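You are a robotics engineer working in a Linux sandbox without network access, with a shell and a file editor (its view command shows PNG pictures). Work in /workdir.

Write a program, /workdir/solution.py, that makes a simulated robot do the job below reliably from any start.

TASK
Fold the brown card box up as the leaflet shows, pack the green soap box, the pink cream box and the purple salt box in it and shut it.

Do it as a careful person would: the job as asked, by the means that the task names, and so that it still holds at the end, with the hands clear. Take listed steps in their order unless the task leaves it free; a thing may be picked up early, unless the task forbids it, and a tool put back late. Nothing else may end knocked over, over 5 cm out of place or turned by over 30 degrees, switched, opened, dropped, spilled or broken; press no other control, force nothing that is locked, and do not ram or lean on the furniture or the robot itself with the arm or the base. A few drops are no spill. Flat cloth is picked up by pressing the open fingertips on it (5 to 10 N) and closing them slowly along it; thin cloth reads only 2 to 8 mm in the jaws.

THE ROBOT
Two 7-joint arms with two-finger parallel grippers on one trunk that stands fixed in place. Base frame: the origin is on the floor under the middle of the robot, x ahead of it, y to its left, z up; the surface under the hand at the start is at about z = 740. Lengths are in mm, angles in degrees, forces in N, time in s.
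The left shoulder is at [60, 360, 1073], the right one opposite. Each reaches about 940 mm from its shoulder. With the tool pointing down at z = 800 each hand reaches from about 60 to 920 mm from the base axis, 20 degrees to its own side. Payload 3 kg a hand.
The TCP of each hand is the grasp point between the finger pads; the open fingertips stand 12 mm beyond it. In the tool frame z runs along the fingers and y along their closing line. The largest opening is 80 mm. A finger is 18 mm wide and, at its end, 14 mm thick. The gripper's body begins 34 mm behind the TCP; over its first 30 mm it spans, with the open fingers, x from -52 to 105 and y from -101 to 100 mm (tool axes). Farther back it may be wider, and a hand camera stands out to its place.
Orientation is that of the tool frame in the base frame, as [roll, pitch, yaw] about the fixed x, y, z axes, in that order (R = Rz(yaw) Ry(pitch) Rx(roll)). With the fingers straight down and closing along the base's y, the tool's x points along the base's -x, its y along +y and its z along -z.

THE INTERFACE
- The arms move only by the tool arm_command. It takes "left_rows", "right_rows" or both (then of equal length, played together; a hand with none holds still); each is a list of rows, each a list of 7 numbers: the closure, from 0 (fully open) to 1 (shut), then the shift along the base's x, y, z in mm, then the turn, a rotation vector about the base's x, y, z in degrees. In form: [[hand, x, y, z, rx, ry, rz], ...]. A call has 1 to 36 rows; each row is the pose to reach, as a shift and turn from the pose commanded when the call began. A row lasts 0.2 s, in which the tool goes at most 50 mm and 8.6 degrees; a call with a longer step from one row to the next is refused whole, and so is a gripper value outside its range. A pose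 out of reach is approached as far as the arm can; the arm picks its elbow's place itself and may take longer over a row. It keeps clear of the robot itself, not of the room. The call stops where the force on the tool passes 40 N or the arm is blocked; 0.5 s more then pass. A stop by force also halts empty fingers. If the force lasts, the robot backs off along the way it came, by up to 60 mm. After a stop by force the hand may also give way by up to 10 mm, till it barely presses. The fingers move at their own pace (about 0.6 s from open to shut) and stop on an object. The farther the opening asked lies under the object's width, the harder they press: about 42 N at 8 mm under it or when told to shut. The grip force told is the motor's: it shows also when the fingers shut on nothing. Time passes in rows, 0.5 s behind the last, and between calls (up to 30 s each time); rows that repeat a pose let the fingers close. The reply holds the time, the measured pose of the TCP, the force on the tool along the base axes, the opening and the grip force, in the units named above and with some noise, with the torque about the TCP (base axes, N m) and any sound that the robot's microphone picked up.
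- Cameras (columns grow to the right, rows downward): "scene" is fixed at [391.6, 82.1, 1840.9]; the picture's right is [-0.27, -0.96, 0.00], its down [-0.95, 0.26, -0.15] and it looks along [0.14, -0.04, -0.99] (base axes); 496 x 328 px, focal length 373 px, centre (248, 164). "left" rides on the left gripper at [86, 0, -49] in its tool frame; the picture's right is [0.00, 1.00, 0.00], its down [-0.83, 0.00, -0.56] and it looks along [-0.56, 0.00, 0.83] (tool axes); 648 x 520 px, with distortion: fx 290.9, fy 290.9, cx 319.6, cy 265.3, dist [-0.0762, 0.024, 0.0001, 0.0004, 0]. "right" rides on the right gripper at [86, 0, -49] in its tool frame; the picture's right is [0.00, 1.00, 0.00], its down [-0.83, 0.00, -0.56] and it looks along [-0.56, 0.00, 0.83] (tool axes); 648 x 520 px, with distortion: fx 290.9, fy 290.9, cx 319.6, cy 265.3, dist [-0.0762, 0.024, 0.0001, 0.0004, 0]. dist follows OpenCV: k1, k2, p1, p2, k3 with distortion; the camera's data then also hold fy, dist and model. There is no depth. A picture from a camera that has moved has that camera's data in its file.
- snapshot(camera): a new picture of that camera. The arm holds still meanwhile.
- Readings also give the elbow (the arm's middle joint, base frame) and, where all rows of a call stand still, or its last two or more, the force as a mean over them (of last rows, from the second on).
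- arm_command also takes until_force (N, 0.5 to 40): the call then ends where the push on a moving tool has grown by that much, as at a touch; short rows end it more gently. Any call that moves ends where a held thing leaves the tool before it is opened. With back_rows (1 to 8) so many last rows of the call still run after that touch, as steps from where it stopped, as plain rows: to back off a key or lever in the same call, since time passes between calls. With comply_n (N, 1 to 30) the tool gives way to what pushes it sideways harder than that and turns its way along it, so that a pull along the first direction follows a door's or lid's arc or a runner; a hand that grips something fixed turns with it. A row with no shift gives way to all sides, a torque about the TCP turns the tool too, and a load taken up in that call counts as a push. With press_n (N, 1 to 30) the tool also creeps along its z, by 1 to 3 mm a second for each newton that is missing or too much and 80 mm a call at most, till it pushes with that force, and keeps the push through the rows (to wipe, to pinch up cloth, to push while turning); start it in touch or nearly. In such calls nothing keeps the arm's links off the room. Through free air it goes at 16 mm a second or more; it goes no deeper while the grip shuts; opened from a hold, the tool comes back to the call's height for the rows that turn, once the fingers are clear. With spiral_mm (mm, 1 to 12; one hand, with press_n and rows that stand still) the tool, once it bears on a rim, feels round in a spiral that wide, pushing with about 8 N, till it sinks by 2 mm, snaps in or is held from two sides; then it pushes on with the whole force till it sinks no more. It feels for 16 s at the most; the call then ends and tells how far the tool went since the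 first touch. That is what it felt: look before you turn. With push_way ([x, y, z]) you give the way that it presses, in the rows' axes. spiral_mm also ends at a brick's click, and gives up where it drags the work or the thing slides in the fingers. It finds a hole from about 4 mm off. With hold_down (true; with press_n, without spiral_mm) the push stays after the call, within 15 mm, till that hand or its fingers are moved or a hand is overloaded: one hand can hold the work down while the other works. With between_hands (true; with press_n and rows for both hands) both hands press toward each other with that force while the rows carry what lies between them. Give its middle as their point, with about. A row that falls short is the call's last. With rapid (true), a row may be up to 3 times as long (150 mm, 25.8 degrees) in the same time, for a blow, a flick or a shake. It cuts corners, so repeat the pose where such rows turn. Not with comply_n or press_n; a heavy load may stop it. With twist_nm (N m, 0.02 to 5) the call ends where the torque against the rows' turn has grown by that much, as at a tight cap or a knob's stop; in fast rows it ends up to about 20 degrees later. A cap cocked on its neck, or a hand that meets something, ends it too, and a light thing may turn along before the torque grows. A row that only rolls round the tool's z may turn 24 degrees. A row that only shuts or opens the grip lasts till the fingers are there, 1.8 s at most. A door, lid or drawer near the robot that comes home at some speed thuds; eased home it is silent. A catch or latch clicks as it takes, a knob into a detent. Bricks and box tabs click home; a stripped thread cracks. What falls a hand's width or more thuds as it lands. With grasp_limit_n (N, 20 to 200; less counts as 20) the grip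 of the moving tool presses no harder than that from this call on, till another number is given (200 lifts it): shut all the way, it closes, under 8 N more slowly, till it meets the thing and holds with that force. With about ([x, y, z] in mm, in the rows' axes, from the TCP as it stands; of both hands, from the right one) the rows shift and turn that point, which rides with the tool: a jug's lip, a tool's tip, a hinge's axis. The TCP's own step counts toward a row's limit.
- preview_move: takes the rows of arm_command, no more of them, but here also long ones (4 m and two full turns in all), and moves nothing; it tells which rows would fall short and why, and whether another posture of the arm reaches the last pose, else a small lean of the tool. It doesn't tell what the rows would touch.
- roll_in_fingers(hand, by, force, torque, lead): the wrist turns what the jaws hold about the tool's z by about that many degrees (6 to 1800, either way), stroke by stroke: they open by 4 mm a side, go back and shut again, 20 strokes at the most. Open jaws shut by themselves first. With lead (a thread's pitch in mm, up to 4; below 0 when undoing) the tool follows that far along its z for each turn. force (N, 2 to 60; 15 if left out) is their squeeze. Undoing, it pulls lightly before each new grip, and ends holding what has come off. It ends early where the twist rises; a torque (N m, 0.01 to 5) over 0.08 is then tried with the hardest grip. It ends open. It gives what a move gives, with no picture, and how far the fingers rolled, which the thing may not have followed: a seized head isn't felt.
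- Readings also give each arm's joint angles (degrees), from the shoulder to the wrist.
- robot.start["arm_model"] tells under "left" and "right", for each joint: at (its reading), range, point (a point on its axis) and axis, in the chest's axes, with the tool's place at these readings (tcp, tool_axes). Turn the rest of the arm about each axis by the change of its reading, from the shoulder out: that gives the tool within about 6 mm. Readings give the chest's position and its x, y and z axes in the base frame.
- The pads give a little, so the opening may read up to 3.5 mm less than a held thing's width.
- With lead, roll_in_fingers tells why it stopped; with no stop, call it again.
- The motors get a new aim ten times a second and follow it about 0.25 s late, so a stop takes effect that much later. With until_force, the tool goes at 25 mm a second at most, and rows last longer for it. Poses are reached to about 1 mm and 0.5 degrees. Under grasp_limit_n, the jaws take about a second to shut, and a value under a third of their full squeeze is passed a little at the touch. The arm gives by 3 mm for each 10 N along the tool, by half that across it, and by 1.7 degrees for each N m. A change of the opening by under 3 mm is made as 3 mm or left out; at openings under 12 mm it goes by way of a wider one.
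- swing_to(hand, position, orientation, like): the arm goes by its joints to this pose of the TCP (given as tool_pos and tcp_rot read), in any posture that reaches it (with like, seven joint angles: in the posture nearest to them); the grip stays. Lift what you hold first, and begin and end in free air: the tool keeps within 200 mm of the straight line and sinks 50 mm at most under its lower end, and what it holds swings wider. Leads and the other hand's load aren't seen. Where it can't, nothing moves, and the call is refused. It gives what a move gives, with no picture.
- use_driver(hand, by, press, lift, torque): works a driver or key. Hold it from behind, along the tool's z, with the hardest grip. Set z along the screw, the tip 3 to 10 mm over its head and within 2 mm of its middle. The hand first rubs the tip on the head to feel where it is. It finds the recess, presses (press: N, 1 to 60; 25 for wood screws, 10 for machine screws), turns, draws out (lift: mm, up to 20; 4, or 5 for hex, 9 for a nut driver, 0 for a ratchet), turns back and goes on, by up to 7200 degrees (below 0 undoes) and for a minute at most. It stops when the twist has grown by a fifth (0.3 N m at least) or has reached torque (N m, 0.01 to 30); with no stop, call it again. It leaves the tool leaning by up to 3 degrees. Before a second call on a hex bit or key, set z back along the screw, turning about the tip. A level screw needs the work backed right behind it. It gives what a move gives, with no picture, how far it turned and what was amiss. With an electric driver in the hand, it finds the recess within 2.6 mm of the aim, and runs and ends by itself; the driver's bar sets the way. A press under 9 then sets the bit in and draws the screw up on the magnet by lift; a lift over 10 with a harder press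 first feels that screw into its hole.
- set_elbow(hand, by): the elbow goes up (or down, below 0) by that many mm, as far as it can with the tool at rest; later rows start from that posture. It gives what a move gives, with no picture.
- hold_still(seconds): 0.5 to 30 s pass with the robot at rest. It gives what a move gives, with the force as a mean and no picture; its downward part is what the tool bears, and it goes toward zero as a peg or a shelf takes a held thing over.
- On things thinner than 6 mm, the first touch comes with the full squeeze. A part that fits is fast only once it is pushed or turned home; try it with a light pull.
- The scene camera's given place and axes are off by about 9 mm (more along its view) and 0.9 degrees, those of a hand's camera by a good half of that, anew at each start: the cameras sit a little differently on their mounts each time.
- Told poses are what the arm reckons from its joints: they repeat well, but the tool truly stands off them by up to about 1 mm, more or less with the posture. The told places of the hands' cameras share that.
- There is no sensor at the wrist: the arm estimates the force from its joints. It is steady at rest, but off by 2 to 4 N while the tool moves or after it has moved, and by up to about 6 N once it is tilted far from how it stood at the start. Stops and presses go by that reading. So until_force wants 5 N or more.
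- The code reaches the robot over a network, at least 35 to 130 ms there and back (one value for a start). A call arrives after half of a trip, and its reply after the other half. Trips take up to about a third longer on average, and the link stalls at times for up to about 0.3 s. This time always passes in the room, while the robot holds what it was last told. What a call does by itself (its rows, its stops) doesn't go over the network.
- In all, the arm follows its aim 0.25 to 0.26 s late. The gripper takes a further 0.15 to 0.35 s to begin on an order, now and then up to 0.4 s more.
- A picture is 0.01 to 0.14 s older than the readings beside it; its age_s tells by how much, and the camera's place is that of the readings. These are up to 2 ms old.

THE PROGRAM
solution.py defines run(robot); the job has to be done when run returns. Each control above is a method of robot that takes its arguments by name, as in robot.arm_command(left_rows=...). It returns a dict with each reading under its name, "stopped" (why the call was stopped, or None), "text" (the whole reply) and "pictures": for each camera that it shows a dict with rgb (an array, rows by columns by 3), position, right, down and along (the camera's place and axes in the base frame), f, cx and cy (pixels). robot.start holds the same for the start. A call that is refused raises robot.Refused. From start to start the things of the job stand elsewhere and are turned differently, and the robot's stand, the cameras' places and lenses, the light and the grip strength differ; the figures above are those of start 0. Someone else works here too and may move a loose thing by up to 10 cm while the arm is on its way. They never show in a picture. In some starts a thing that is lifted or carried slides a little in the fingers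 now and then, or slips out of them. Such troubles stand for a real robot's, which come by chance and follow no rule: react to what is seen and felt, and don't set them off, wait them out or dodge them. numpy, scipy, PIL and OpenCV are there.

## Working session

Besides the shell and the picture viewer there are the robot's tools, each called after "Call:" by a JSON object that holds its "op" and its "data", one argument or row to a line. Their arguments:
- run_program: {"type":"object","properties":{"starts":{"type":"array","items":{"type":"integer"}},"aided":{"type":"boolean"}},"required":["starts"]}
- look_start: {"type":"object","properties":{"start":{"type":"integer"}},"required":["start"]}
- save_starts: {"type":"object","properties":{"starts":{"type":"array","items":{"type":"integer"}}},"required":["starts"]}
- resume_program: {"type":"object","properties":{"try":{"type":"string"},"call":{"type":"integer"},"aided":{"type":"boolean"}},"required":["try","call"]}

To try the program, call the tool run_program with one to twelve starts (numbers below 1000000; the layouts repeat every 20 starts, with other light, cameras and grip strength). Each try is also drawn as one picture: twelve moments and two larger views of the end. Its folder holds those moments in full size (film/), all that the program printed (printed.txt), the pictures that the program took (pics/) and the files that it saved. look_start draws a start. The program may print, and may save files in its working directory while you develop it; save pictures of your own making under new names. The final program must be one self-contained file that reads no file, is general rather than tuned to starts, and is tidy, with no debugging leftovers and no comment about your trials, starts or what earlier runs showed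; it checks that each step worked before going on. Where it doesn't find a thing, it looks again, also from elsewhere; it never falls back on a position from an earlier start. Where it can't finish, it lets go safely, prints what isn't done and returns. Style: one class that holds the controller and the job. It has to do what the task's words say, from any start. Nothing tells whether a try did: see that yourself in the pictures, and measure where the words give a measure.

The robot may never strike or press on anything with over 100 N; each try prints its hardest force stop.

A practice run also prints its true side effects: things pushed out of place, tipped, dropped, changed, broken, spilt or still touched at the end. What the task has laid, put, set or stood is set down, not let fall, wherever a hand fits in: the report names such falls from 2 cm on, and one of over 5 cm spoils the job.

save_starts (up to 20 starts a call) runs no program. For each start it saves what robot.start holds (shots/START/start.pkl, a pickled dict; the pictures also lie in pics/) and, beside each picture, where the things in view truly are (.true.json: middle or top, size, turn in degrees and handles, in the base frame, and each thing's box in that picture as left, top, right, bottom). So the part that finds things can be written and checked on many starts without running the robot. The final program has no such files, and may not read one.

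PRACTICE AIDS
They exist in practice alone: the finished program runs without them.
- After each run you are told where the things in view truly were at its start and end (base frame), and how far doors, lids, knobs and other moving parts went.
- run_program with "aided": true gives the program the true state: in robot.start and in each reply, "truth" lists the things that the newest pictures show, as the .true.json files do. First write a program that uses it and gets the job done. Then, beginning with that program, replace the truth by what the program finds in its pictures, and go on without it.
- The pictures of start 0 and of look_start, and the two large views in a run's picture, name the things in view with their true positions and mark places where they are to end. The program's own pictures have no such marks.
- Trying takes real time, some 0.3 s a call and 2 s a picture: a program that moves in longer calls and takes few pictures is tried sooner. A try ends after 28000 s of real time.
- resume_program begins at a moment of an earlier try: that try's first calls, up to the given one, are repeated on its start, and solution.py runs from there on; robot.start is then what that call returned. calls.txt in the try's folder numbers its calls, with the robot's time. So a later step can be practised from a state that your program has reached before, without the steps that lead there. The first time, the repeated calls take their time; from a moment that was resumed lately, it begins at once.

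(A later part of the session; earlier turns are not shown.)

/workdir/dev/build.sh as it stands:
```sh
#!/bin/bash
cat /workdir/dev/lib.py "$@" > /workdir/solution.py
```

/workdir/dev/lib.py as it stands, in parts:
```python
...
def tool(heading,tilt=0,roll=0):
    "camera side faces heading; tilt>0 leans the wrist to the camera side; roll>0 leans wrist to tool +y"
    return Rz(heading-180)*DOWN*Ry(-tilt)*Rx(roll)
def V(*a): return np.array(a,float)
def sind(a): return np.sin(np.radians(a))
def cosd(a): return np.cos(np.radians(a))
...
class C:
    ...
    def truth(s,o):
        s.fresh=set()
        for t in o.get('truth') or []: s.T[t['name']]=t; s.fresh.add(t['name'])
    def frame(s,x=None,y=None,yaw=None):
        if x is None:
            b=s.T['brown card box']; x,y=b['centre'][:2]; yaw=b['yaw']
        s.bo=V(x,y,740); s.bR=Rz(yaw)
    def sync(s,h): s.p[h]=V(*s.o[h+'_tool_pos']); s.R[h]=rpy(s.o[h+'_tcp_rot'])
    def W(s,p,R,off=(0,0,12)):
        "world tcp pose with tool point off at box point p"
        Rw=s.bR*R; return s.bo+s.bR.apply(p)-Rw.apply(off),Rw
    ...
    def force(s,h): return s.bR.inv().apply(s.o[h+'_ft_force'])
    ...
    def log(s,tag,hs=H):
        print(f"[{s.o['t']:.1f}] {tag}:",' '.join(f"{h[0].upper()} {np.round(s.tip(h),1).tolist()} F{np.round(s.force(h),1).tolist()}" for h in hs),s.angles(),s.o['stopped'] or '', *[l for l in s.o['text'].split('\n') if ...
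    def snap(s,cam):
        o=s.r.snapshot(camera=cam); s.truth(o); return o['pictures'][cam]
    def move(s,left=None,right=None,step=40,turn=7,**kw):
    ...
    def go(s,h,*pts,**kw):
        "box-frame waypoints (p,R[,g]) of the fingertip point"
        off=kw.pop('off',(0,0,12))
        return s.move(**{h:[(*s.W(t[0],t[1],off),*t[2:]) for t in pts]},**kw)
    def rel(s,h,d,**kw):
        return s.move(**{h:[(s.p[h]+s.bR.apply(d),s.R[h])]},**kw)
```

```bash
cd /workdir; cat > tools/sheet.py <<'E'
import sys,glob
from PIL import Image, ImageDraw
# sheet.py run cols scale names...
run=sorted(glob.glob(f'/workdir/runs/{sys.argv[1]}*'))[-1]; cols=int(sys.argv[2]); sc=float(sys.argv[3])
names=sys.argv[4:] or [p.split('/')[-1][:-4] for p in sorted(glob.glob(run+'/pics/*.png')) if '/000_' not in p]
fs=[]
for n in names: fs+=sorted(glob.glob(f'{run}/pics/{n}*.png')) if '/' not in n else sorted(glob.glob(f'{run}/{n}*.png'))
w,h=int(648*sc),int(520*sc); rows=(len(fs)+cols-1)//cols
o=Image.new('RGB',(w*cols,h*rows))
for i,f in enumerate(fs):
    im=Image.open(f).convert('RGB')
    if 'left' in f or 'right' in f: im=im.rotate(180)
    k=min(w/im.width,h/im.height); im=im.resize((int(im.width*k),int(im.height*k)),Image.LANCZOS)
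    ImageDraw.Draw(im).text((4,4),f.split('/')[-1][:-4],fill=(255,255,0)); o.paste(im,(w*(i%cols),h*(i//cols)))
o.save('/workdir/view/a.png')
E
python3 tools/sheet.py 004 3 0.8 002 005 007 010 019 021
```

```text
(no output)
```

View /workdir/view/a.png

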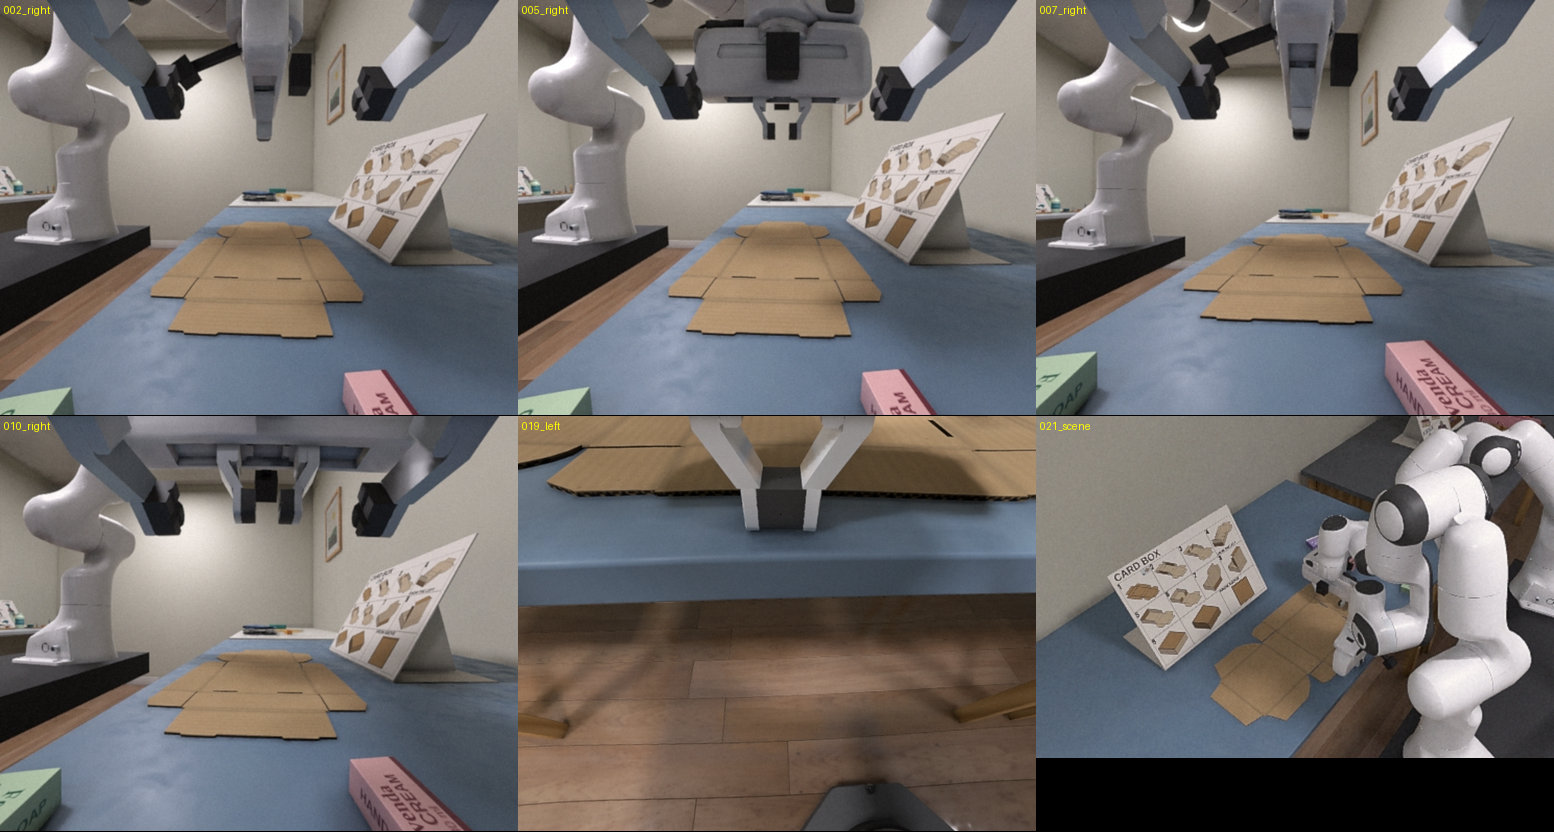

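```bash
cd /workdir; cat > dev/e2.py <<'E'
def run(robot):
    c=C(robot); c.frame(515.7,197,-2.4)
    print(c.fresh)
    c.rel('right',(0,0,-4)); c.log('press')
    off=(-9,0,12)
    c.go('left',(V(-150,30,0.9),tool(180)),off=off); c.log('near')
    for x in (-146,-145,-144,-143.5):
        c.go('left',(V(x,30,0.9),tool(180)),(V(x,30,0.9),tool(180)),(V(x,30,0.9),tool(180)),off=off); c.log(f'x{x}')
    for th in (3,6,10,20,30,40):
        r=57
        c.go('left',(V(-86.5-r*cosd(th)-1.5*sind(th),30,0.9+r*sind(th)-th*0.08),tool(180)),off=off,step=2); c.log(f'th{th}')
    c.snap('left'); c.log('pic')
    c.rel('left',(-30,0,10)); c.log('off')
    c.snap('left'); c.log('pic')
    robot.hold_still(seconds=5); c.snap('left'); c.log('pic')
E
dev/build.sh dev/e2.py
```

```text
(no output)
```

Call:
{"op": "resume_program", "data": {
  "try": "004_start4",
  "call": 14,
  "aided": true
}}

```text
start 4: the program ran to its end; ended at 47 s after 17 calls; force stops 0; side effects: post box front is still touched; post box right front ear is still touched; picture: runs/005_start4/film.png
truly, at the start (base frame, mm): brown card box middle [514.0, 197.0, 741.0], turned -2.0 degrees; green soap box middle [382.0, -138.0, 751.0], turned -79.0 degrees; brown card box inside top [515.0, 198.0, 743.0], turned -2.0 degrees; pink cream box middle [592.0, -130.0, 751.0], turned 94.0 degrees; purple salt box middle [754.0, -129.0, 751.0], turned 71.0 degrees; brown card box back wall middle [520.0, 317.0, 741.0], turned to -0.0 degrees (shut 90.0, open 0.0); brown card box right side middle [630.0, 192.0, 741.0], turned to -0.0 degrees (shut 90.0, open 0.0); brown card box right back ear middle [635.0, 309.0, 741.0], turned to 0.0 degrees (shut 90.0, open 0.0); brown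 card box left side middle [399.0, 202.0, 741.0], turned to 0.0 degrees (shut 90.0, open 0.0); brown card box left back ear middle [404.0, 319.0, 741.0], turned to 0.0 degrees (shut 90.0, open 0.0); brown card box front wall middle [509.0, 76.0, 741.0], turned to -0.0 degrees (shut 90.0, open 0.0); brown card box right front ear middle [625.0, 74.0, 741.0], turned to -0.0 degrees (shut 90.0, open 0.0); brown card box lid middle [524.0, 433.0, 741.0], turned to 0.0 degrees (shut 90.0, open 0.0); brown card box right lid wing middle [629.0, 432.0, 741.0], turned to 0.0 degrees (shut 90.0, open 0.0); brown card box wall top middle [508.0, 44.0, 741.0], turned to -0.0 degrees (shut 90.0, open 0.0); leaflet middle [844.0, 370.0, 873.0], turned -91.0 degrees
truly, at the end (base frame, mm): brown card box middle [516.0, 197.0, 741.0], turned -2.0 degrees; green soap box middle [382.0, -138.0, 751.0], turned -79.0 degrees; brown card box inside top [516.0, 199.0, 743.0], turned -2.0 degrees; pink cream box middle [592.0, -130.0, 751.0], turned 94.0 degrees; purple salt box middle [754.0, -129.0, 751.0], turned 71.0 degrees; brown card box front wall middle [512.0, 76.0, 741.0], turned to -0.0 degrees (shut 90.0, open 0.0); brown card box wall top middle [510.0, 44.0, 741.0], turned to 0.1 degrees (shut 90.0, open 0.0); brown card box right front ear middle [627.0, 75.0, 741.0], turned to -0.0 degrees (shut 90.0, open 0.0); brown card box inner wall middle [509.0, 12.0, 742.0], turned to -0.0 degrees (shut 90.0, open 0.0); brown card box left side middle [400.0, 201.0, 742.0], turned to 0.0 degrees (shut 90.0, open 0.0); brown card box left back ear middle [405.0, 319.0, 742.0], turned to -0.0 degrees (shut 90.0, open 0.0); brown card box right side middle [632.0, 193.0, 742.0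], turned to 0.0 degrees (shut 90.0, open 0.0); brown card box left front ear middle [396.0, 84.0, 742.0], turned to 0.0 degrees (shut 90.0, open 0.0); brown card box back wall middle [521.0, 318.0, 742.0], turned to -0.0 degrees (shut 90.0, open 0.0); brown card box left lid wing middle [420.0, 441.0, 742.0], turned to -0.0 degrees (shut 90.0, open 0.0); brown card box right back ear middle [636.0, 310.0, 742.0], turned to -0.0 degrees (shut 90.0, open 0.0)
truly, parts that move: brown card box back wall turns from 90 (shut) to 0 (open) degrees: -0 at the start, -0 to -0 on the way, -0 at the end; brown card box right side turns from 90 (shut) to 0 (open) degrees: -0 at the start, -0 to -0 on the way, 0 at the end; brown card box right back ear turns from 90 (shut) to 0 (open) degrees: 0 at the start, 0 to 0 on the way, -0 at the end; brown card box left side turns from 90 (shut) to 0 (open) degrees: 0 at the start, 0 to 0 on the way, 0 at the end; brown card box left back ear turns from 90 (shut) to 0 (open) degrees: 0 at the start, 0 to 0 on the way, -0 at the end; brown card box front wall turns from 90 (shut) to 0 (open) degrees: -0 at the start, -0 to -0 on the way, -0 at the end; brown card box right front ear turns from 90 (shut) to 0 (open) degrees: -0 at the start, -0 to -0 on the way, -0 at the end; brown card box lid turns from 90 (shut) to 0 (open) degrees: 0 at the start, 0 to 0 on the way, 0 at the end
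brown card box right front ear', 'purple salt box', 'brown card box back wall', 'brown card box left lid wing', 'brown card box left front ear', 'brown card box inside', 'green soap box', 'brown card box right back ear', 'brown card box inner wall', 'brown card box right side'}
[27.7] press: L [-166.1, 29.3, 0.7] F[0.8, 0.4, 0.4] R [48.8, -120.4, 3.4] F[-2.8, -1.4, 9.6]  box=[516.0, 197.0, 742.0] yaw=-2.0 tilt=0 
[28.4] near: L [-159.9, 30.2, 0.8] F[-3.5, 2.5, 12.5] R [48.8, -120.4, 3.4] F[-3.2, -1.2, 9.9]  box=[516.0, 197.0, 741.0] yaw=-2.0 tilt=0 
[29.6] x-146: L [-155.7, 30.3, 0.9] F[-0.3, 0.8, 0.0] R [48.8, -120.4, 3.4] F[-2.7, -1.5, 9.7]  box=[516.0, 197.0, 741.0] yaw=-2.0 tilt=0 
[30.7] x-145: L [-154.6, 30.0, 1.0] F[0.0, 1.4, 0.6] R [48.8, -120.4, 3.4] F[-2.7, -1.5, 9.7]  box=[516.0, 197.0, 741.0] yaw=-2.0 tilt=0 
[31.9] x-144: L [-153.1, 29.8, 1.2] F[-0.2, 1.2, 0.3] R [48.8, -120.4, 3.4] F[-2.6, -1.5, 9.7]  box=[516.0, 197.0, 741.0] yaw=-2.0 tilt=0 
[33.0] x-143.5: L [-153.1, 29.8, 1.3] F[-0.1, 1.1, 0.4] R [48.8, -120.4, 3.4] F[-2.7, -1.4, 9.7]  box=[516.0, 197.0, 741.0] yaw=-2.0 tilt=0 
[34.0] th3: L [-153.3, 29.8, 3.2] F[0.0, 1.6, 0.6] R [48.8, -120.3, 3.4] F[-2.7, -1.3, 9.7]  box=[516.0, 197.0, 741.0] yaw=-2.0 tilt=0 
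[34.9] th6: L [-152.9, 30.4, 5.8] F[0.3, 1.4, -0.5] R [48.8, -120.3, 3.4] F[-2.6, -1.6, 9.9]  box=[516.0, 197.0, 741.0] yaw=-2.0 tilt=0 
[35.9] th10: L [-151.7, 30.1, 9.7] F[-0.2, 0.1, -1.3] R [48.9, -120.1, 3.4] F[-2.6, -1.6, 9.7]  box=[516.0, 197.0, 741.0] yaw=-2.0 tilt=0 
[37.4] th20: L [-150.0, 30.4, 19.1] F[0.6, 0.4, -1.4] R [48.9, -120.1, 3.4] F[-2.7, -1.5, 9.7]  box=[516.0, 197.0, 741.0] yaw=-2.0 tilt=0 
[38.9] th30: L [-146.2, 29.9, 27.2] F[1.0, 0.1, -0.5] R [48.9, -120.1, 3.4] F[-3.3, -1.8, 10.6]  box=[516.0, 197.0, 741.0] yaw=-2.0 tilt=0 
[40.5] th40: L [-140.5, 30.4, 34.4] F[0.2, -0.2, -0.6] R [48.9, -120.1, 3.4] F[-2.8, -1.1, 9.9]  box=[516.0, 197.0, 741.0] yaw=-2.0 tilt=0 
[40.5] pic: L [-140.5, 30.4, 34.4] F[0.2, -0.2, -0.6] R [48.9, -120.1, 3.4] F[-2.8, -1.1, 9.9]  box=[516.0, 197.0, 741.0] yaw=-2.0 tilt=0 
[41.3] off: L [-170.7, 30.6, 43.9] F[-0.2, 0.7, -0.7] R [49.2, -119.8, 3.4] F[-1.3, -0.9, 9.3]  box=[516.0, 197.0, 741.0] yaw=-2.0 tilt=0 
[41.3] pic: L [-170.7, 30.6, 43.9] F[-0.2, 0.7, -0.7] R [49.2, -119.8, 3.4] F[-1.3, -0.9, 9.3]  box=[516.0, 197.0, 741.0] yaw=-2.0 tilt=0 
[41.3] pic: L [-170.7, 30.6, 43.9] F[-0.2, 0.7, -0.7] R [49.2, -119.8, 3.4] F[-1.3, -0.9, 9.3]  box=[516.0, 197.0, 741.0] yaw=-2.0 tilt=0
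```

```bash
cd /workdir; ls runs; cut -c1-330 $(ls -d runs/* | tail -1)/printed.txt
```

```text
002_start1
003_start4
004_start4
005_start4
{'pink cream box', 'brown card box front wall', 'brown card box wall top', 'brown card box left side', 'brown card box left back ear', 'brown card box', 'brown card box right front ear', 'purple salt box', 'brown card box back wall', 'brown card box left lid wing', 'brown card box left front ear', 'brown card box inside', 'green
[27.7] press: L [-166.1, 29.3, 0.7] F[0.8, 0.4, 0.4] R [48.8, -120.4, 3.4] F[-2.8, -1.4, 9.6]  box=[516.0, 197.0, 742.0] yaw=-2.0 tilt=0 
[28.4] near: L [-159.9, 30.2, 0.8] F[-3.5, 2.5, 12.5] R [48.8, -120.4, 3.4] F[-3.2, -1.2, 9.9]  box=[516.0, 197.0, 741.0] yaw=-2.0 tilt=0 
[29.6] x-146: L [-155.7, 30.3, 0.9] F[-0.3, 0.8, 0.0] R [48.8, -120.4, 3.4] F[-2.7, -1.5, 9.7]  box=[516.0, 197.0, 741.0] yaw=-2.0 tilt=0 
[30.7] x-145: L [-154.6, 30.0, 1.0] F[0.0, 1.4, 0.6] R [48.8, -120.4, 3.4] F[-2.7, -1.5, 9.7]  box=[516.0, 197.0, 741.0] yaw=-2.0 tilt=0 
[31.9] x-144: L [-153.1, 29.8, 1.2] F[-0.2, 1.2, 0.3] R [48.8, -120.4, 3.4] F[-2.6, -1.5, 9.7]  box=[516.0, 197.0, 741.0] yaw=-2.0 tilt=0 
[33.0] x-143.5: L [-153.1, 29.8, 1.3] F[-0.1, 1.1, 0.4] R [48.8, -120.4, 3.4] F[-2.7, -1.4, 9.7]  box=[516.0, 197.0, 741.0] yaw=-2.0 tilt=0 
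[34.0] th3: L [-153.3, 29.8, 3.2] F[0.0, 1.6, 0.6] R [48.8, -120.3, 3.4] F[-2.7, -1.3, 9.7]  box=[516.0, 197.0, 741.0] yaw=-2.0 tilt=0 
[34.9] th6: L [-152.9, 30.4, 5.8] F[0.3, 1.4, -0.5] R [48.8, -120.3, 3.4] F[-2.6, -1.6, 9.9]  box=[516.0, 197.0, 741.0] yaw=-2.0 tilt=0 
[35.9] th10: L [-151.7, 30.1, 9.7] F[-0.2, 0.1, -1.3] R [48.9, -120.1, 3.4] F[-2.6, -1.6, 9.7]  box=[516.0, 197.0, 741.0] yaw=-2.0 tilt=0 
[37.4] th20: L [-150.0, 30.4, 19.1] F[0.6, 0.4, -1.4] R [48.9, -120.1, 3.4] F[-2.7, -1.5, 9.7]  box=[516.0, 197.0, 741.0] yaw=-2.0 tilt=0 
[38.9] th30: L [-146.2, 29.9, 27.2] F[1.0, 0.1, -0.5] R [48.9, -120.1, 3.4] F[-3.3, -1.8, 10.6]  box=[516.0, 197.0, 741.0] yaw=-2.0 tilt=0 
[40.5] th40: L [-140.5, 30.4, 34.4] F[0.2, -0.2, -0.6] R [48.9, -120.1, 3.4] F[-2.8, -1.1, 9.9]  box=[516.0, 197.0, 741.0] yaw=-2.0 tilt=0 
[40.5] pic: L [-140.5, 30.4, 34.4] F[0.2, -0.2, -0.6] R [48.9, -120.1, 3.4] F[-2.8, -1.1, 9.9]  box=[516.0, 197.0, 741.0] yaw=-2.0 tilt=0 
[41.3] off: L [-170.7, 30.6, 43.9] F[-0.2, 0.7, -0.7] R [49.2, -119.8, 3.4] F[-1.3, -0.9, 9.3]  box=[516.0, 197.0, 741.0] yaw=-2.0 tilt=0 
[41.3] pic: L [-170.7, 30.6, 43.9] F[-0.2, 0.7, -0.7] R [49.2, -119.8, 3.4] F[-1.3, -0.9, 9.3]  box=[516.0, 197.0, 741.0] yaw=-2.0 tilt=0 
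[41.3] pic: L [-170.7, 30.6, 43.9] F[-0.2, 0.7, -0.7] R [49.2, -119.8, 3.4] F[-1.3, -0.9, 9.3]  box=[516.0, 197.0, 741.0] yaw=-2.0 tilt=0 
```

```bash
cd /workdir; python3 -c "
from PIL import Image
r='runs/004_start4/pics/'
o=Image.new('RGB',(1500,600))
o.paste(Image.open(r+'007_right.png').rotate(180).crop((290,90,370,190)).resize((480,600),Image.LANCZOS),(0,0))
o.paste(Image.open(r+'010_right.png').rotate(180).crop((270,30,400,150)).resize((520,480),Image.LANCZOS),(480,0))
o.paste(Image.open(r+'019_left.png').rotate(180).crop((260,40,400,170)).resize((500,464),Image.LANCZOS),(1000,0))
o.save('view/a.png')"
```

```text
(no output)
```

View /workdir/view/a.png

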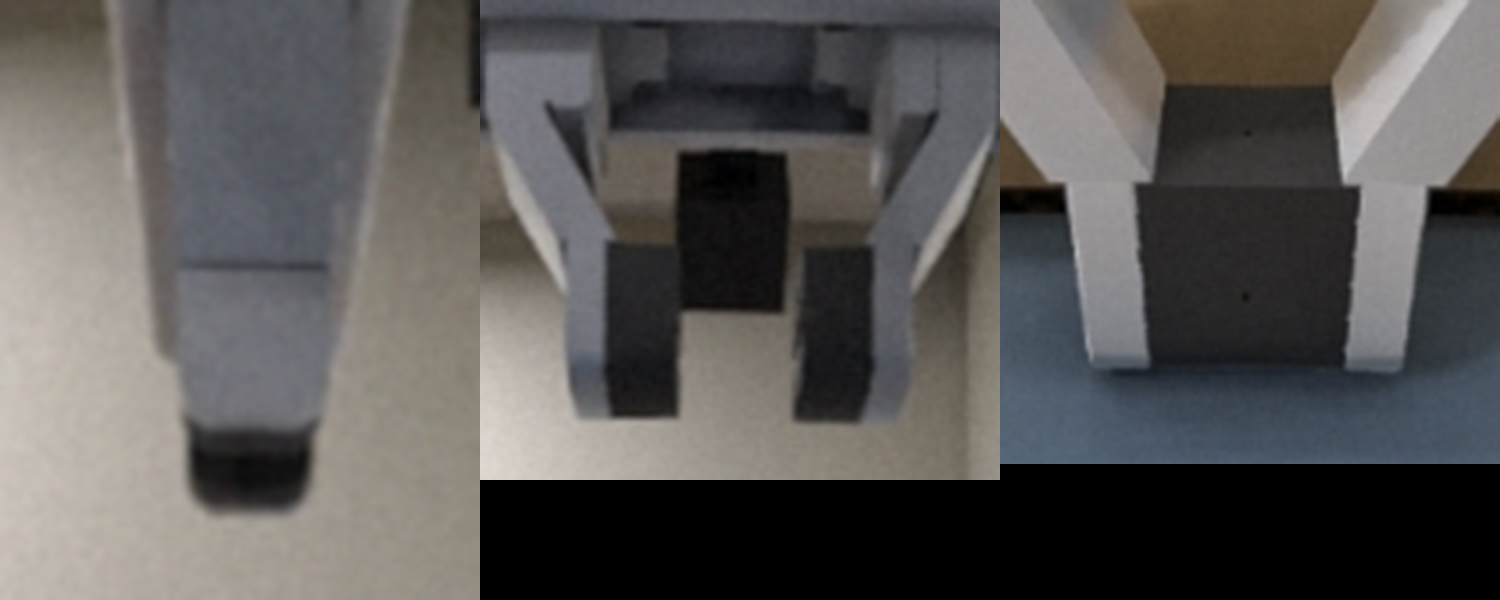

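```bash
cd /workdir; cat > dev/e2.py <<'E'
def run(robot):
    t0=time.time()
    c=C(robot); c.frame(515.7,197,-2.4)
    c.rel('right',(0,0,-7)); c.log('press')
    off=(0,14,12); R=tool(90)
    c.rel('left',(0,0,10))
    c.go('left',(V(-150,30,10),R),off=off); c.log('near'); print(time.time()-t0)
    c.go('left',(V(-150,30,1.0),R),off=off,step=3); c.log('near')
    for x in (-145,-143.5,-142):
        c.go('left',(V(x,30,1.0),R),off=off); c.log(f'x{x}',['left'])
    for th in (3,6,10,20,30,40):
        r=55.5
        c.go('left',(V(-86.5-r*cosd(th)-1.5*sind(th),30,0.9+r*sind(th)-th*0.08),R),off=off,step=3); c.log(f'th{th}',['left'])
    print(time.time()-t0)
    c.snap('right'); c.log('pic',['left']); print(time.time()-t0)
    c.rel('left',(-30,0,10)); c.log('off',['left'])
    c.o=robot.hold_still(seconds=3); c.truth(c.o); c.log('wait',['left']); print(time.time()-t0)
E
dev/build.sh dev/e2.py
```

```text
(no output)
```

Call:
{"op": "resume_program", "data": {
  "try": "004_start4",
  "call": 14,
  "aided": true
}}

```text
start 4: the program ran to its end; ended at 45 s after 16 calls; force stops 0; side effects: post box front is still touched; post box right front ear is still touched; picture: runs/006_start4/film.png
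truly, at the start (base frame, mm): brown card box middle [514.0, 197.0, 741.0], turned -2.0 degrees; green soap box middle [382.0, -138.0, 751.0], turned -79.0 degrees; brown card box inside top [515.0, 198.0, 743.0], turned -2.0 degrees; pink cream box middle [592.0, -130.0, 751.0], turned 94.0 degrees; purple salt box middle [754.0, -129.0, 751.0], turned 71.0 degrees; brown card box back wall middle [520.0, 317.0, 741.0], turned to -0.0 degrees (shut 90.0, open 0.0); brown card box right side middle [630.0, 192.0, 741.0], turned to -0.0 degrees (shut 90.0, open 0.0); brown card box right back ear middle [635.0, 309.0, 741.0], turned to 0.0 degrees (shut 90.0, open 0.0); brown card box left side middle [399.0, 202.0, 741.0], turned to 0.0 degrees (shut 90.0, open 0.0); brown card box left back ear middle [404.0, 319.0, 741.0], turned to 0.0 degrees (shut 90.0, open 0.0); brown card box front wall middle [509.0, 76.0, 741.0], turned to -0.0 degrees (shut 90.0, open 0.0); brown card box right front ear middle [625.0, 74.0, 741.0], turned to -0.0 degrees (shut 90.0, open 0.0); brown card box lid middle [524.0, 433.0, 741.0], turned to 0.0 degrees (shut 90.0, open 0.0); brown card box right lid wing middle [629.0, 432.0, 741.0], turned to 0.0 degrees (shut 90.0, open 0.0); brown card box wall top middle [508.0, 44.0, 741.0], turned to -0.0 degrees (shut 90.0, open 0.0); leaflet middle [844.0, 370.0, 873.0], turned -91.0 degrees
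truly, at the end (base frame, mm): brown card box middle [516.0, 197.0, 741.0], turned -2.0 degrees; green soap box middle [382.0, -138.0, 751.0], turned -79.0 degrees; brown card box inside top [516.0, 199.0, 743.0], turned -2.0 degrees; pink cream box middle [592.0, -130.0, 751.0], turned 94.0 degrees; purple salt box middle [754.0, -129.0, 751.0], turned 71.0 degrees; brown card box front wall middle [512.0, 77.0, 741.0], turned to -0.0 degrees (shut 90.0, open 0.0); brown card box wall top middle [511.0, 44.0, 741.0], turned to 0.1 degrees (shut 90.0, open 0.0); brown card box right front ear middle [627.0, 76.0, 741.0], turned to -0.0 degrees (shut 90.0, open 0.0); brown card box inner wall middle [509.0, 12.0, 742.0], turned to -0.0 degrees (shut 90.0, open 0.0); brown card box left side middle [401.0, 202.0, 742.0], turned to 0.4 degrees (shut 90.0, open 0.0); brown card box left back ear middle [405.0, 319.0, 742.0], turned to -0.0 degrees (shut 90.0, open 0.0); brown card box right side middle [632.0, 193.0, 742.0], turned to 0.0 degrees (shut 90.0, open 0.0); brown card box left front ear middle [396.0, 84.0, 742.0], turned to 0.0 degrees (shut 90.0, open 0.0); brown card box back wall middle [521.0, 318.0, 742.0], turned to -0.0 degrees (shut 90.0, open 0.0); brown card box left lid wing middle [420.0, 441.0, 742.0], turned to -0.0 degrees (shut 90.0, open 0.0); brown card box right back ear middle [636.0, 311.0, 742.0], turned to -0.0 degrees (shut 90.0, open 0.0)
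truly, parts that move: brown card box back wall turns from 90 (shut) to 0 (open) degrees: -0 at the start, -0 to -0 on the way, -0 at the end; brown card box right side turns from 90 (shut) to 0 (open) degrees: -0 at the start, -0 to -0 on the way, 0 at the end; brown card box right back ear turns from 90 (shut) to 0 (open) degrees: 0 at the start, 0 to 0 on the way, -0 at the end; brown card box left side turns from 90 (shut) to 0 (open) degrees: 0 at the start, 0 to 0.5 on the way, 0.4 at the end; brown card box left back ear turns from 90 (shut) to 0 (open) degrees: 0 at the start, 0 to 0 on the way, -0 at the end; brown card box front wall turns from 90 (shut) to 0 (open) degrees: -0 at the start, -0 to -0 on the way, -0 at the end; brown card box right front ear turns from 90 (shut) to 0 (open) degrees: -0 at the start, -0 to -0 on the way, -0 at the end; brown card box lid turns from 90 (shut) to 0 (open) degrees: 0 at the start, 0 to 0 on the way, 0 at the end
[27.7] press: L [-166.3, 29.2, 0.7] F[0.8, 0.3, 0.4] R [49.1, -119.9, 3.4] F[-5.0, -3.4, 16.2]  box=[516.0, 197.0, 742.0] yaw=-2.0 tilt=0 
[31.6] near: L [-164.1, 29.9, 10.5] F[-0.8, 0.2, 0.1] R [49.3, -119.7, 3.4] F[-4.3, -3.5, 15.9]  box=[516.0, 197.0, 742.0] yaw=-2.0 tilt=0 
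12.870864868164062
[32.7] near: L [-164.7, 30.1, 1.2] F[0.3, 0.7, 0.2] R [49.3, -119.7, 3.4] F[-4.0, -2.7, 15.4]  box=[516.0, 197.0, 742.0] yaw=-2.0 tilt=0 
[33.5] x-145: L [-159.0, 29.9, 0.6] F[-0.2, 1.6, 3.2]  box=[516.0, 197.0, 742.0] yaw=-2.0 tilt=0 
[34.2] x-143.5: L [-158.1, 29.7, 0.8] F[-0.6, 0.1, 0.3]  box=[516.0, 197.0, 742.0] yaw=-2.0 tilt=0 
[35.0] x-142: L [-156.8, 29.9, 1.0] F[-1.0, -0.0, -0.5]  box=[516.0, 197.0, 742.0] yaw=-2.0 tilt=0 
[35.7] th3: L [-157.0, 29.9, 3.4] F[-0.3, -0.7, -1.1] LS=0 box=[516.0, 197.0, 742.0] yaw=-2.0 tilt=0 
[36.5] th6: L [-156.7, 30.5, 6.4] F[0.3, -1.4, -0.6] LS=0 box=[516.0, 197.0, 742.0] yaw=-2.0 tilt=0 
[37.4] th10: L [-156.3, 29.8, 9.2] F[0.9, -0.3, -1.0] LS=0 box=[516.0, 197.0, 742.0] yaw=-2.0 tilt=0 
[38.5] th20: L [-154.3, 30.2, 18.5] F[-0.1, -1.1, 0.2]  box=[516.0, 197.0, 742.0] yaw=-2.0 tilt=0 
[39.7] th30: L [-150.4, 30.0, 26.3] F[0.6, -0.1, -0.5]  box=[516.0, 197.0, 742.0] yaw=-2.0 tilt=0 
[40.8] th40: L [-145.0, 30.1, 33.8] F[-0.7, 0.3, -0.6]  box=[516.0, 197.0, 742.0] yaw=-2.0 tilt=0 
33.804402351379395
[40.8] pic: L [-145.0, 30.1, 33.8] F[-0.7, 0.3, -0.6]  box=[516.0, 197.0, 742.0] yaw=-2.0 tilt=0 
35.077552318573
[41.6] off: L [-175.0, 30.2, 43.6] F[0.8, 0.8, -0.5]  box=[516.0, 197.0, 741.0] yaw=-2.0 tilt=0 
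[45.2] wait: L [-174.8, 30.3, 43.4] F[0.6, 0.9, -0.1]  box=[516.0, 197.0, 741.0] yaw=-2.0 tilt=0 
44.823851108551025
```

```bash
cd /workdir; cat > dev/e2.py <<'E'
def run(robot):
    c=C(robot); c.frame(515.7,197,-2.4)
    off=(0,14,12); R=tool(90)
    c.go('left',(V(-146,30,0.8),R),off=off); c.log('near')
    for x in (-143,-142,-141,-140,-139,-138):
        c.go('left',(V(x,30,0.8),R),off=off); c.log(f'x{x}',['left'])
        if c.force('left')[0]<-5: break
    r=-86.5-x
    for th in (3,6,10,20,30,40):
        c.go('left',(V(-86.5-r*cosd(th)-1.5*sind(th),30,0.9+58*sind(th)-th*0.08),R),off=off,step=3); c.log(f'th{th}',['left'])
    c.snap('right'); c.log('pic',['left'])
    c.rel('left',(-30,0,10)); c.log('off',['left'])
    c.o=robot.hold_still(seconds=1); c.truth(c.o); c.log('wait',['left'])
E
dev/build.sh dev/e2.py; cat runs/006*/calls.txt | head -22 | tail -9
```

```text
14 26.9 s arm_command
15 27.7 s arm_command
16 28.4 s arm_command
17 31.6 s arm_command
18 32.7 s arm_command
19 33.5 s arm_command
20 34.2 s arm_command
21 35.0 s arm_command
22 35.7 s arm_command
```

Call:
{"op": "resume_program", "data": {
  "try": "006_start4",
  "call": 18,
  "aided": true
}}

```text
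start 4: the program ran to its end; ended at 46 s after 15 calls; force stops 0; side effects: post box front is still touched; post box right front ear is still touched; picture: runs/007_start4/film.png
truly, at the start (base frame, mm): brown card box middle [514.0, 197.0, 741.0], turned -2.0 degrees; green soap box middle [382.0, -138.0, 751.0], turned -79.0 degrees; brown card box inside top [515.0, 198.0, 743.0], turned -2.0 degrees; pink cream box middle [592.0, -130.0, 751.0], turned 94.0 degrees; purple salt box middle [754.0, -129.0, 751.0], turned 71.0 degrees; brown card box back wall middle [520.0, 317.0, 741.0], turned to -0.0 degrees (shut 90.0, open 0.0); brown card box right side middle [630.0, 192.0, 741.0], turned to -0.0 degrees (shut 90.0, open 0.0); brown card box right back ear middle [635.0, 309.0, 741.0], turned to 0.0 degrees (shut 90.0, open 0.0); brown card box left side middle [399.0, 202.0, 741.0], turned to 0.0 degrees (shut 90.0, open 0.0); brown card box left back ear middle [404.0, 319.0, 741.0], turned to 0.0 degrees (shut 90.0, open 0.0); brown card box front wall middle [509.0, 76.0, 741.0], turned to -0.0 degrees (shut 90.0, open 0.0); brown card box right front ear middle [625.0, 74.0, 741.0], turned to -0.0 degrees (shut 90.0, open 0.0); brown card box lid middle [524.0, 433.0, 741.0], turned to 0.0 degrees (shut 90.0, open 0.0); brown card box right lid wing middle [629.0, 432.0, 741.0], turned to 0.0 degrees (shut 90.0, open 0.0); brown card box wall top middle [508.0, 44.0, 741.0], turned to -0.0 degrees (shut 90.0, open 0.0); leaflet middle [844.0, 370.0, 873.0], turned -91.0 degrees
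truly, at the end (base frame, mm): brown card box middle [523.0, 198.0, 742.0], turned -4.0 degrees; green soap box middle [382.0, -138.0, 751.0], turned -79.0 degrees; brown card box inside top [523.0, 199.0, 743.0], turned -4.0 degrees; pink cream box middle [592.0, -130.0, 751.0], turned 94.0 degrees; purple salt box middle [754.0, -129.0, 751.0], turned 71.0 degrees; brown card box front wall middle [514.0, 77.0, 741.0], turned to 0.0 degrees (shut 90.0, open 0.0); brown card box wall top middle [512.0, 45.0, 741.0], turned to 0.2 degrees (shut 90.0, open 0.0); brown card box right front ear middle [630.0, 72.0, 742.0], turned to 0.0 degrees (shut 90.0, open 0.0); brown card box inner wall middle [510.0, 13.0, 742.0], turned to 0.0 degrees (shut 90.0, open 0.0); brown card box left side middle [407.0, 206.0, 742.0], turned to -0.0 degrees (shut 90.0, open 0.0); brown card box left back ear middle [416.0, 323.0, 742.0], turned to -0.0 degrees (shut 90.0, open 0.0); brown card box right side middle [638.0, 190.0, 742.0], turned to 0.1 degrees (shut 90.0, open 0.0); brown card box left front ear middle [399.0, 88.0, 742.0], turned to 0.9 degrees (shut 90.0, open 0.0); brown card box back wall middle [531.0, 318.0, 742.0], turned to -0.2 degrees (shut 90.0, open 0.0); brown card box left lid wing middle [435.0, 444.0, 742.0], turned to 0.1 degrees (shut 90.0, open 0.0); brown card box right back ear middle [646.0, 307.0, 742.0], turned to -0.0 degrees (shut 90.0, open 0.0)
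truly, parts that move: brown card box back wall turns from 90 (shut) to 0 (open) degrees: -0 at the start, -2.7 to -0 on the way, -0.2 at the end; brown card box right side turns from 90 (shut) to 0 (open) degrees: -0 at the start, -0 to 0.2 on the way, 0.1 at the end; brown card box right back ear turns from 90 (shut) to 0 (open) degrees: 0 at the start, 0 to 0 on the way, -0 at the end; brown card box left side turns from 90 (shut) to 0 (open) degrees: 0 at the start, 0 to 14 on the way, -0 at the end; brown card box left back ear turns from 90 (shut) to 0 (open) degrees: 0 at the start, 0 to 0 on the way, -0 at the end; brown card box front wall turns from 90 (shut) to 0 (open) degrees: -0 at the start, -0 to 8 on the way, 0 at the end; brown card box right front ear turns from 90 (shut) to 0 (open) degrees: -0 at the start, -0 to 7.5 on the way, 0 at the end; brown card box lid turns from 90 (shut) to 0 (open) degrees: 0 at the start, 0 to 0 on the way, 0 at the end
[33.5] near: L [-160.4, 29.6, 0.7] F[0.6, 0.1, 0.1] R [49.4, -119.9, 3.3] F[-5.0, -3.5, 16.5]  box=[516.0, 197.0, 742.0] yaw=-2.0 tilt=0 
[34.2] x-143: L [-157.3, 30.1, 0.9] F[-0.1, 0.3, -0.3]  box=[516.0, 197.0, 742.0] yaw=-2.0 tilt=0 
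[35.0] x-142: L [-156.4, 30.3, 0.8] F[-2.6, 1.0, -0.5]  box=[516.0, 197.0, 742.0] yaw=-2.0 tilt=0 
[35.7] x-141: L [-156.1, 30.5, 0.8] F[-3.5, 1.3, -0.3]  box=[517.0, 197.0, 742.0] yaw=-2.0 tilt=0 
[36.6] x-140: L [-155.6, 30.4, 0.7] F[-3.6, 0.4, 0.5]  box=[517.0, 197.0, 741.0] yaw=-2.0 tilt=0 
[37.4] x-139: L [-154.9, 30.9, 0.8] F[-5.2, 1.4, 0.7]  box=[518.0, 198.0, 741.0] yaw=-2.0 tilt=0 
[38.2] th3: L [-154.5, 30.9, 2.7] F[-5.2, 2.5, -1.1] LS=2 box=[518.0, 198.0, 742.0] yaw=-2.0 tilt=0 
[39.0] th6: L [-154.2, 31.1, 5.2] F[-4.0, 3.1, -1.9] LS=4 BW=-0 box=[518.0, 198.0, 742.0] yaw=-2.0 tilt=0 
[39.9] th10: L [-153.9, 30.8, 9.3] F[-3.9, 1.4, -2.2] LS=5 LFE=1 RFE=1 FW=1 BW=-2 box=[518.0, 198.0, 744.0] yaw=-2.0 tilt=1 
[41.3] th20: L [-152.5, 31.2, 17.9] F[-5.8, 2.6, -3.7] LS=8 LFE=3 RFE=4 FW=4 BW=-2 box=[519.0, 198.0, 748.0] yaw=-3.0 tilt=4 
[42.6] th30: L [-149.7, 31.7, 26.0] F[-8.9, 4.4, -2.5] LS=12 LFE=5 RFE=6 FW=6 BW=-2 box=[521.0, 198.0, 751.0] yaw=-3.0 tilt=6 
[44.0] th40: L [-145.4, 31.3, 33.4] F[-8.9, 5.1, -2.7] LS=14 LFE=7 RFE=8 FW=8 BW=-3 box=[524.0, 197.0, 754.0] yaw=-4.0 tilt=8 
[44.0] pic: L [-145.4, 31.3, 33.4] F[-8.9, 5.1, -2.7] LS=14 LFE=7 RFE=8 FW=8 BW=-3 box=[524.0, 197.0, 754.0] yaw=-4.0 tilt=8 
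[44.8] off: L [-171.4, 30.8, 45.3] F[0.3, 0.1, -0.8] LFE=1 box=[523.0, 198.0, 742.0] yaw=-4.0 tilt=0 
[46.3] wait: L [-171.5, 30.5, 45.0] F[0.2, 0.0, -0.5] LFE=1 box=[523.0, 198.0, 742.0] yaw=-4.0 tilt=0
```

```bash
cd /workdir; python3 - <<'E'
s=open('dev/lib.py').read()
s=s.replace("""            b=s.T['brown card box']; x,y=b['centre'][:2]; yaw=b['yaw']
""","""            b=s.T['brown card box']; A=[(0,0)]; B=[b['centre'][:2]]
            for k,q in {'left side':(-86.5,0),'right side':(86.5,0),'front wall':(0,-91.5),'back wall':(0,91.5)}.items():
                if 'brown card box '+k in s.fresh: A.append(q); B.append(s.T['brown card box '+k]['pivot'][:2])
            A=V(*A)@[1,1j]; B=V(*B)@[1,1j]
            z=((B-B.mean())*np.conj(A-A.mean())).sum()+8000*np.exp(1j*np.radians(b['yaw'])); z/=abs(z); o=B.mean()-z*A.mean()
            x,y,yaw=o.real,o.imag,np.degrees(np.angle(z)); print('frame',round(x,1),round(y,1),round(yaw,2))
""")
open('dev/lib.py','w').write(s)
E
cat > dev/e3.py <<'E'
def run(robot):
    c=C(robot); c.frame()
    Rh=tool(0,15); off=(0,14,12); R=tool(90,12); Y=78
    c.move(left=[(*c.W(V(-152,Y,60),R,off),1)],right=[(*c.W(V(-25,-55,60),Rh),1)]); c.log('above')
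    c.move(left=[(*c.W(V(-152,Y,8),R,off),1)],right=[(*c.W(V(-25,-55,10),Rh),1)]); c.log('above')
    c.go('right',(V(-25,-55,-2),Rh),step=4); c.log('press')
    c.go('left',(V(-150,Y,2.0),R),off=off,step=3); c.log('near')
    for x in (-144,-142,-141,-140,-139,-138):
        c.go('left',(V(x,Y,2.0),R),off=off); c.log(f'x{x}',['left'])
        if c.force('left')[0]<-4.5: break
    r=-86.5-x
    def arc(th): return V(-86.5-r*cosd(th)-1.5*sind(th),Y,2+58*sind(th)-th*0.12)
    for th in (10,20,30,45):
        c.go('left',(arc(th-5),R),(arc(th),R),off=off,step=3); c.log(f'th{th}')
    c.snap('left'); c.log('pic',['left'])
    c.rel('left',(-25,0,0)); c.log('off',['left'])
    c.o=robot.hold_still(seconds=1); c.truth(c.o); c.log('wait',['left'])
E
dev/build.sh dev/e3.py
```

```text
(no output)
```

Call:
{"op": "run_program", "data": {
  "starts": [15],
  "aided": true
}}

```text
start 15: the program ran to its end; ended at 25 s after 18 calls; force stops 0; side effects: none; picture: runs/008_start15/film.png
truly, at the start (base frame, mm): brown card box middle [584.0, 67.0, 741.0], turned 1.0 degrees; green soap box middle [480.0, -239.0, 751.0], turned 173.0 degrees; brown card box inside top [584.0, 69.0, 743.0], turned 1.0 degrees; pink cream box middle [620.0, -201.0, 751.0], turned 9.0 degrees; purple salt box middle [636.0, -338.0, 751.0], turned -67.0 degrees; brown card box back wall middle [582.0, 188.0, 741.0], turned to -0.0 degrees (shut 90.0, open 0.0); brown card box right back ear middle [697.0, 187.0, 741.0], turned to 0.0 degrees (shut 90.0, open 0.0); brown card box lid middle [580.0, 303.0, 741.0], turned to 0.0 degrees (shut 90.0, open 0.0); brown card box right lid wing middle [685.0, 309.0, 741.0], turned to 0.0 degrees (shut 90.0, open 0.0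); brown card box right side middle [700.0, 69.0, 741.0], turned to -0.0 degrees (shut 90.0, open 0.0); leaflet middle [875.0, 302.0, 873.0], turned -96.0 degrees; brown card box left back ear middle [466.0, 183.0, 741.0], turned to 0.0 degrees (shut 90.0, open 0.0); brown card box left lid wing middle [475.0, 305.0, 741.0], turned to 0.0 degrees (shut 90.0, open 0.0); brown card box left side middle [468.0, 65.0, 741.0], turned to 0.0 degrees (shut 90.0, open 0.0); brown card box lid flap middle [578.0, 414.0, 741.0], turned to 0.0 degrees (shut 90.0, open 0.0); brown card box front wall middle [586.0, -54.0, 741.0], turned to -0.0 degrees (shut 90.0, open 0.0)
truly, at the end (base frame, mm): brown card box middle [584.0, 67.0, 741.0], turned 1.0 degrees; green soap box middle [480.0, -239.0, 751.0], turned 173.0 degrees; brown card box inside top [584.0, 69.0, 743.0], turned 1.0 degrees; pink cream box middle [620.0, -201.0, 751.0], turned 9.0 degrees; purple salt box middle [636.0, -338.0, 751.0], turned -67.0 degrees; brown card box wall top middle [587.0, -86.0, 741.0], turned to -0.0 degrees (shut 90.0, open 0.0); brown card box front wall middle [586.0, -54.0, 741.0], turned to -0.0 degrees (shut 90.0, open 0.0); brown card box inner wall middle [587.0, -118.0, 741.0], turned to -0.0 degrees (shut 90.0, open 0.0); brown card box left back ear middle [466.0, 183.0, 741.0], turned to 0.0 degrees (shut 90.0, open 0.0); brown card box left front ear middle [471.0, -53.0, 741.0], turned to -0.0 degrees (shut 90.0, open 0.0); brown card box left side middle [468.0, 65.0, 741.0], turned to 0.0 degrees (shut 90.0, open 0.0); brown card box back wall middle [582.0, 188.0, 741.0], turned to -0.0 degrees (shut 90.0, open 0.0); brown card box right front ear middle [702.0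, -48.0, 741.0], turned to -0.0 degrees (shut 90.0, open 0.0); brown card box left lid wing middle [475.0, 305.0, 741.0], turned to 0.0 degrees (shut 90.0, open 0.0); brown card box lid middle [580.0, 303.0, 741.0], turned to 0.0 degrees (shut 90.0, open 0.0); brown card box right side middle [700.0, 69.0, 741.0], turned to -0.0 degrees (shut 90.0, open 0.0)
truly, parts that move: brown card box back wall turns from 90 (shut) to 0 (open) degrees: -0 at the start, -0 to -0 on the way, -0 at the end; brown card box right back ear turns from 90 (shut) to 0 (open) degrees: 0 at the start, 0 to 0 on the way, 0 at the end; brown card box lid turns from 90 (shut) to 0 (open) degrees: 0 at the start, 0 to 0 on the way, 0 at the end; brown card box right lid wing turns from 90 (shut) to 0 (open) degrees: 0 at the start, 0 to 0 on the way, 0 at the end; brown card box right side turns from 90 (shut) to 0 (open) degrees: -0 at the start, -0 to -0 on the way, -0 at the end; brown card box left back ear turns from 90 (shut) to 0 (open) degrees: 0 at the start, 0 to 0 on the way, 0 at the end; brown card box left lid wing turns from 90 (shut) to 0 (open) degrees: 0 at the start, 0 to 0 on the way, 0 at the end; brown card box left side turns from 90 (shut) to 0 (open) degrees: 0 at the start, 0 to 0 on the way, 0 at the end
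frame 584.2 67.4 1.1
[8.1] above: L [-116.0, 89.1, 116.6] F[2.7, -0.9, 2.1] R [-31.8, -149.9, 127.9] F[-0.2, -1.0, -0.4]  box=[584.0, 67.0, 741.0] yaw=1.0 tilt=0  right hand out of reach, approached as far as the arm can: row 2 (row 2: joint 7 at its end (1 is at the shoulder); short by 12.0 mm and 5.0 degrees)
[9.2] above: L [-116.3, 89.3, 64.5] F[1.5, -1.5, 0.6] R [-32.1, -151.8, 78.2] F[-0.0, -2.3, -1.0]  box=[584.0, 67.0, 741.0] yaw=1.0 tilt=0 
[10.5] press: L [-116.5, 89.3, 64.7] F[1.5, -1.9, 0.6] R [-32.4, -152.0, 66.3] F[0.5, -2.4, -0.7]  box=[584.0, 67.0, 741.0] yaw=1.0 tilt=0 
[11.7] near: L [-114.1, 88.3, 58.5] F[0.2, -2.1, 0.8] R [-32.4, -152.1, 66.4] F[-0.4, -2.0, -0.1]  box=[584.0, 67.0, 741.0] yaw=1.0 tilt=0 
[12.5] x-144: L [-108.4, 88.6, 58.5] F[-1.0, -1.0, 0.1]  box=[584.0, 67.0, 741.0] yaw=1.0 tilt=0 
[13.3] x-142: L [-105.7, 88.8, 58.6] F[-1.2, -1.2, 0.1]  box=[584.0, 67.0, 741.0] yaw=1.0 tilt=0 
[14.1] x-141: L [-105.8, 88.8, 58.6] F[-1.3, -1.3, 0.2]  box=[584.0, 67.0, 741.0] yaw=1.0 tilt=0 
[14.9] x-140: L [-104.0, 88.9, 58.7] F[-1.2, -2.2, 0.2]  box=[584.0, 67.0, 741.0] yaw=1.0 tilt=0 
[15.7] x-139: L [-103.3, 88.2, 58.6] F[-0.8, -1.8, 0.0]  box=[584.0, 67.0, 741.0] yaw=1.0 tilt=0 
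[16.4] x-138: L [-101.6, 88.5, 58.6] F[-1.1, -1.5, 0.3]  box=[584.0, 67.0, 741.0] yaw=1.0 tilt=0 
[17.9] th10: L [-101.9, 89.0, 67.6] F[0.1, 0.2, -0.3] R [-32.4, -152.0, 66.4] F[-0.4, -2.1, -0.2]  box=[584.0, 67.0, 741.0] yaw=1.0 tilt=0 
[19.2] th20: L [-99.4, 88.7, 76.4] F[0.7, -0.6, 0.3] R [-32.5, -152.1, 66.4] F[-0.3, -1.5, -0.1]  box=[584.0, 67.0, 741.0] yaw=1.0 tilt=0 
[20.6] th30: L [-96.1, 88.2, 83.9] F[0.5, -1.5, 0.4] R [-32.4, -152.0, 66.3] F[-0.5, -1.6, -0.6]  box=[584.0, 67.0, 741.0] yaw=1.0 tilt=0 
[22.2] th45: L [-87.5, 88.7, 94.4] F[-0.0, -1.7, 0.2] R [-32.4, -152.1, 66.3] F[-0.7, -1.6, -0.5]  box=[584.0, 67.0, 741.0] yaw=1.0 tilt=0 
[22.2] pic: L [-87.5, 88.7, 94.4] F[-0.0, -1.7, 0.2]  box=[584.0, 67.0, 741.0] yaw=1.0 tilt=0 
[23.1] off: L [-113.5, 89.3, 94.1] F[1.8, -0.4, 2.6]  box=[584.0, 67.0, 741.0] yaw=1.0 tilt=0 
[24.7] wait: L [-112.9, 88.4, 93.9] F[1.3, -0.3, 2.6]  box=[584.0, 67.0, 741.0] yaw=1.0 tilt=0
```

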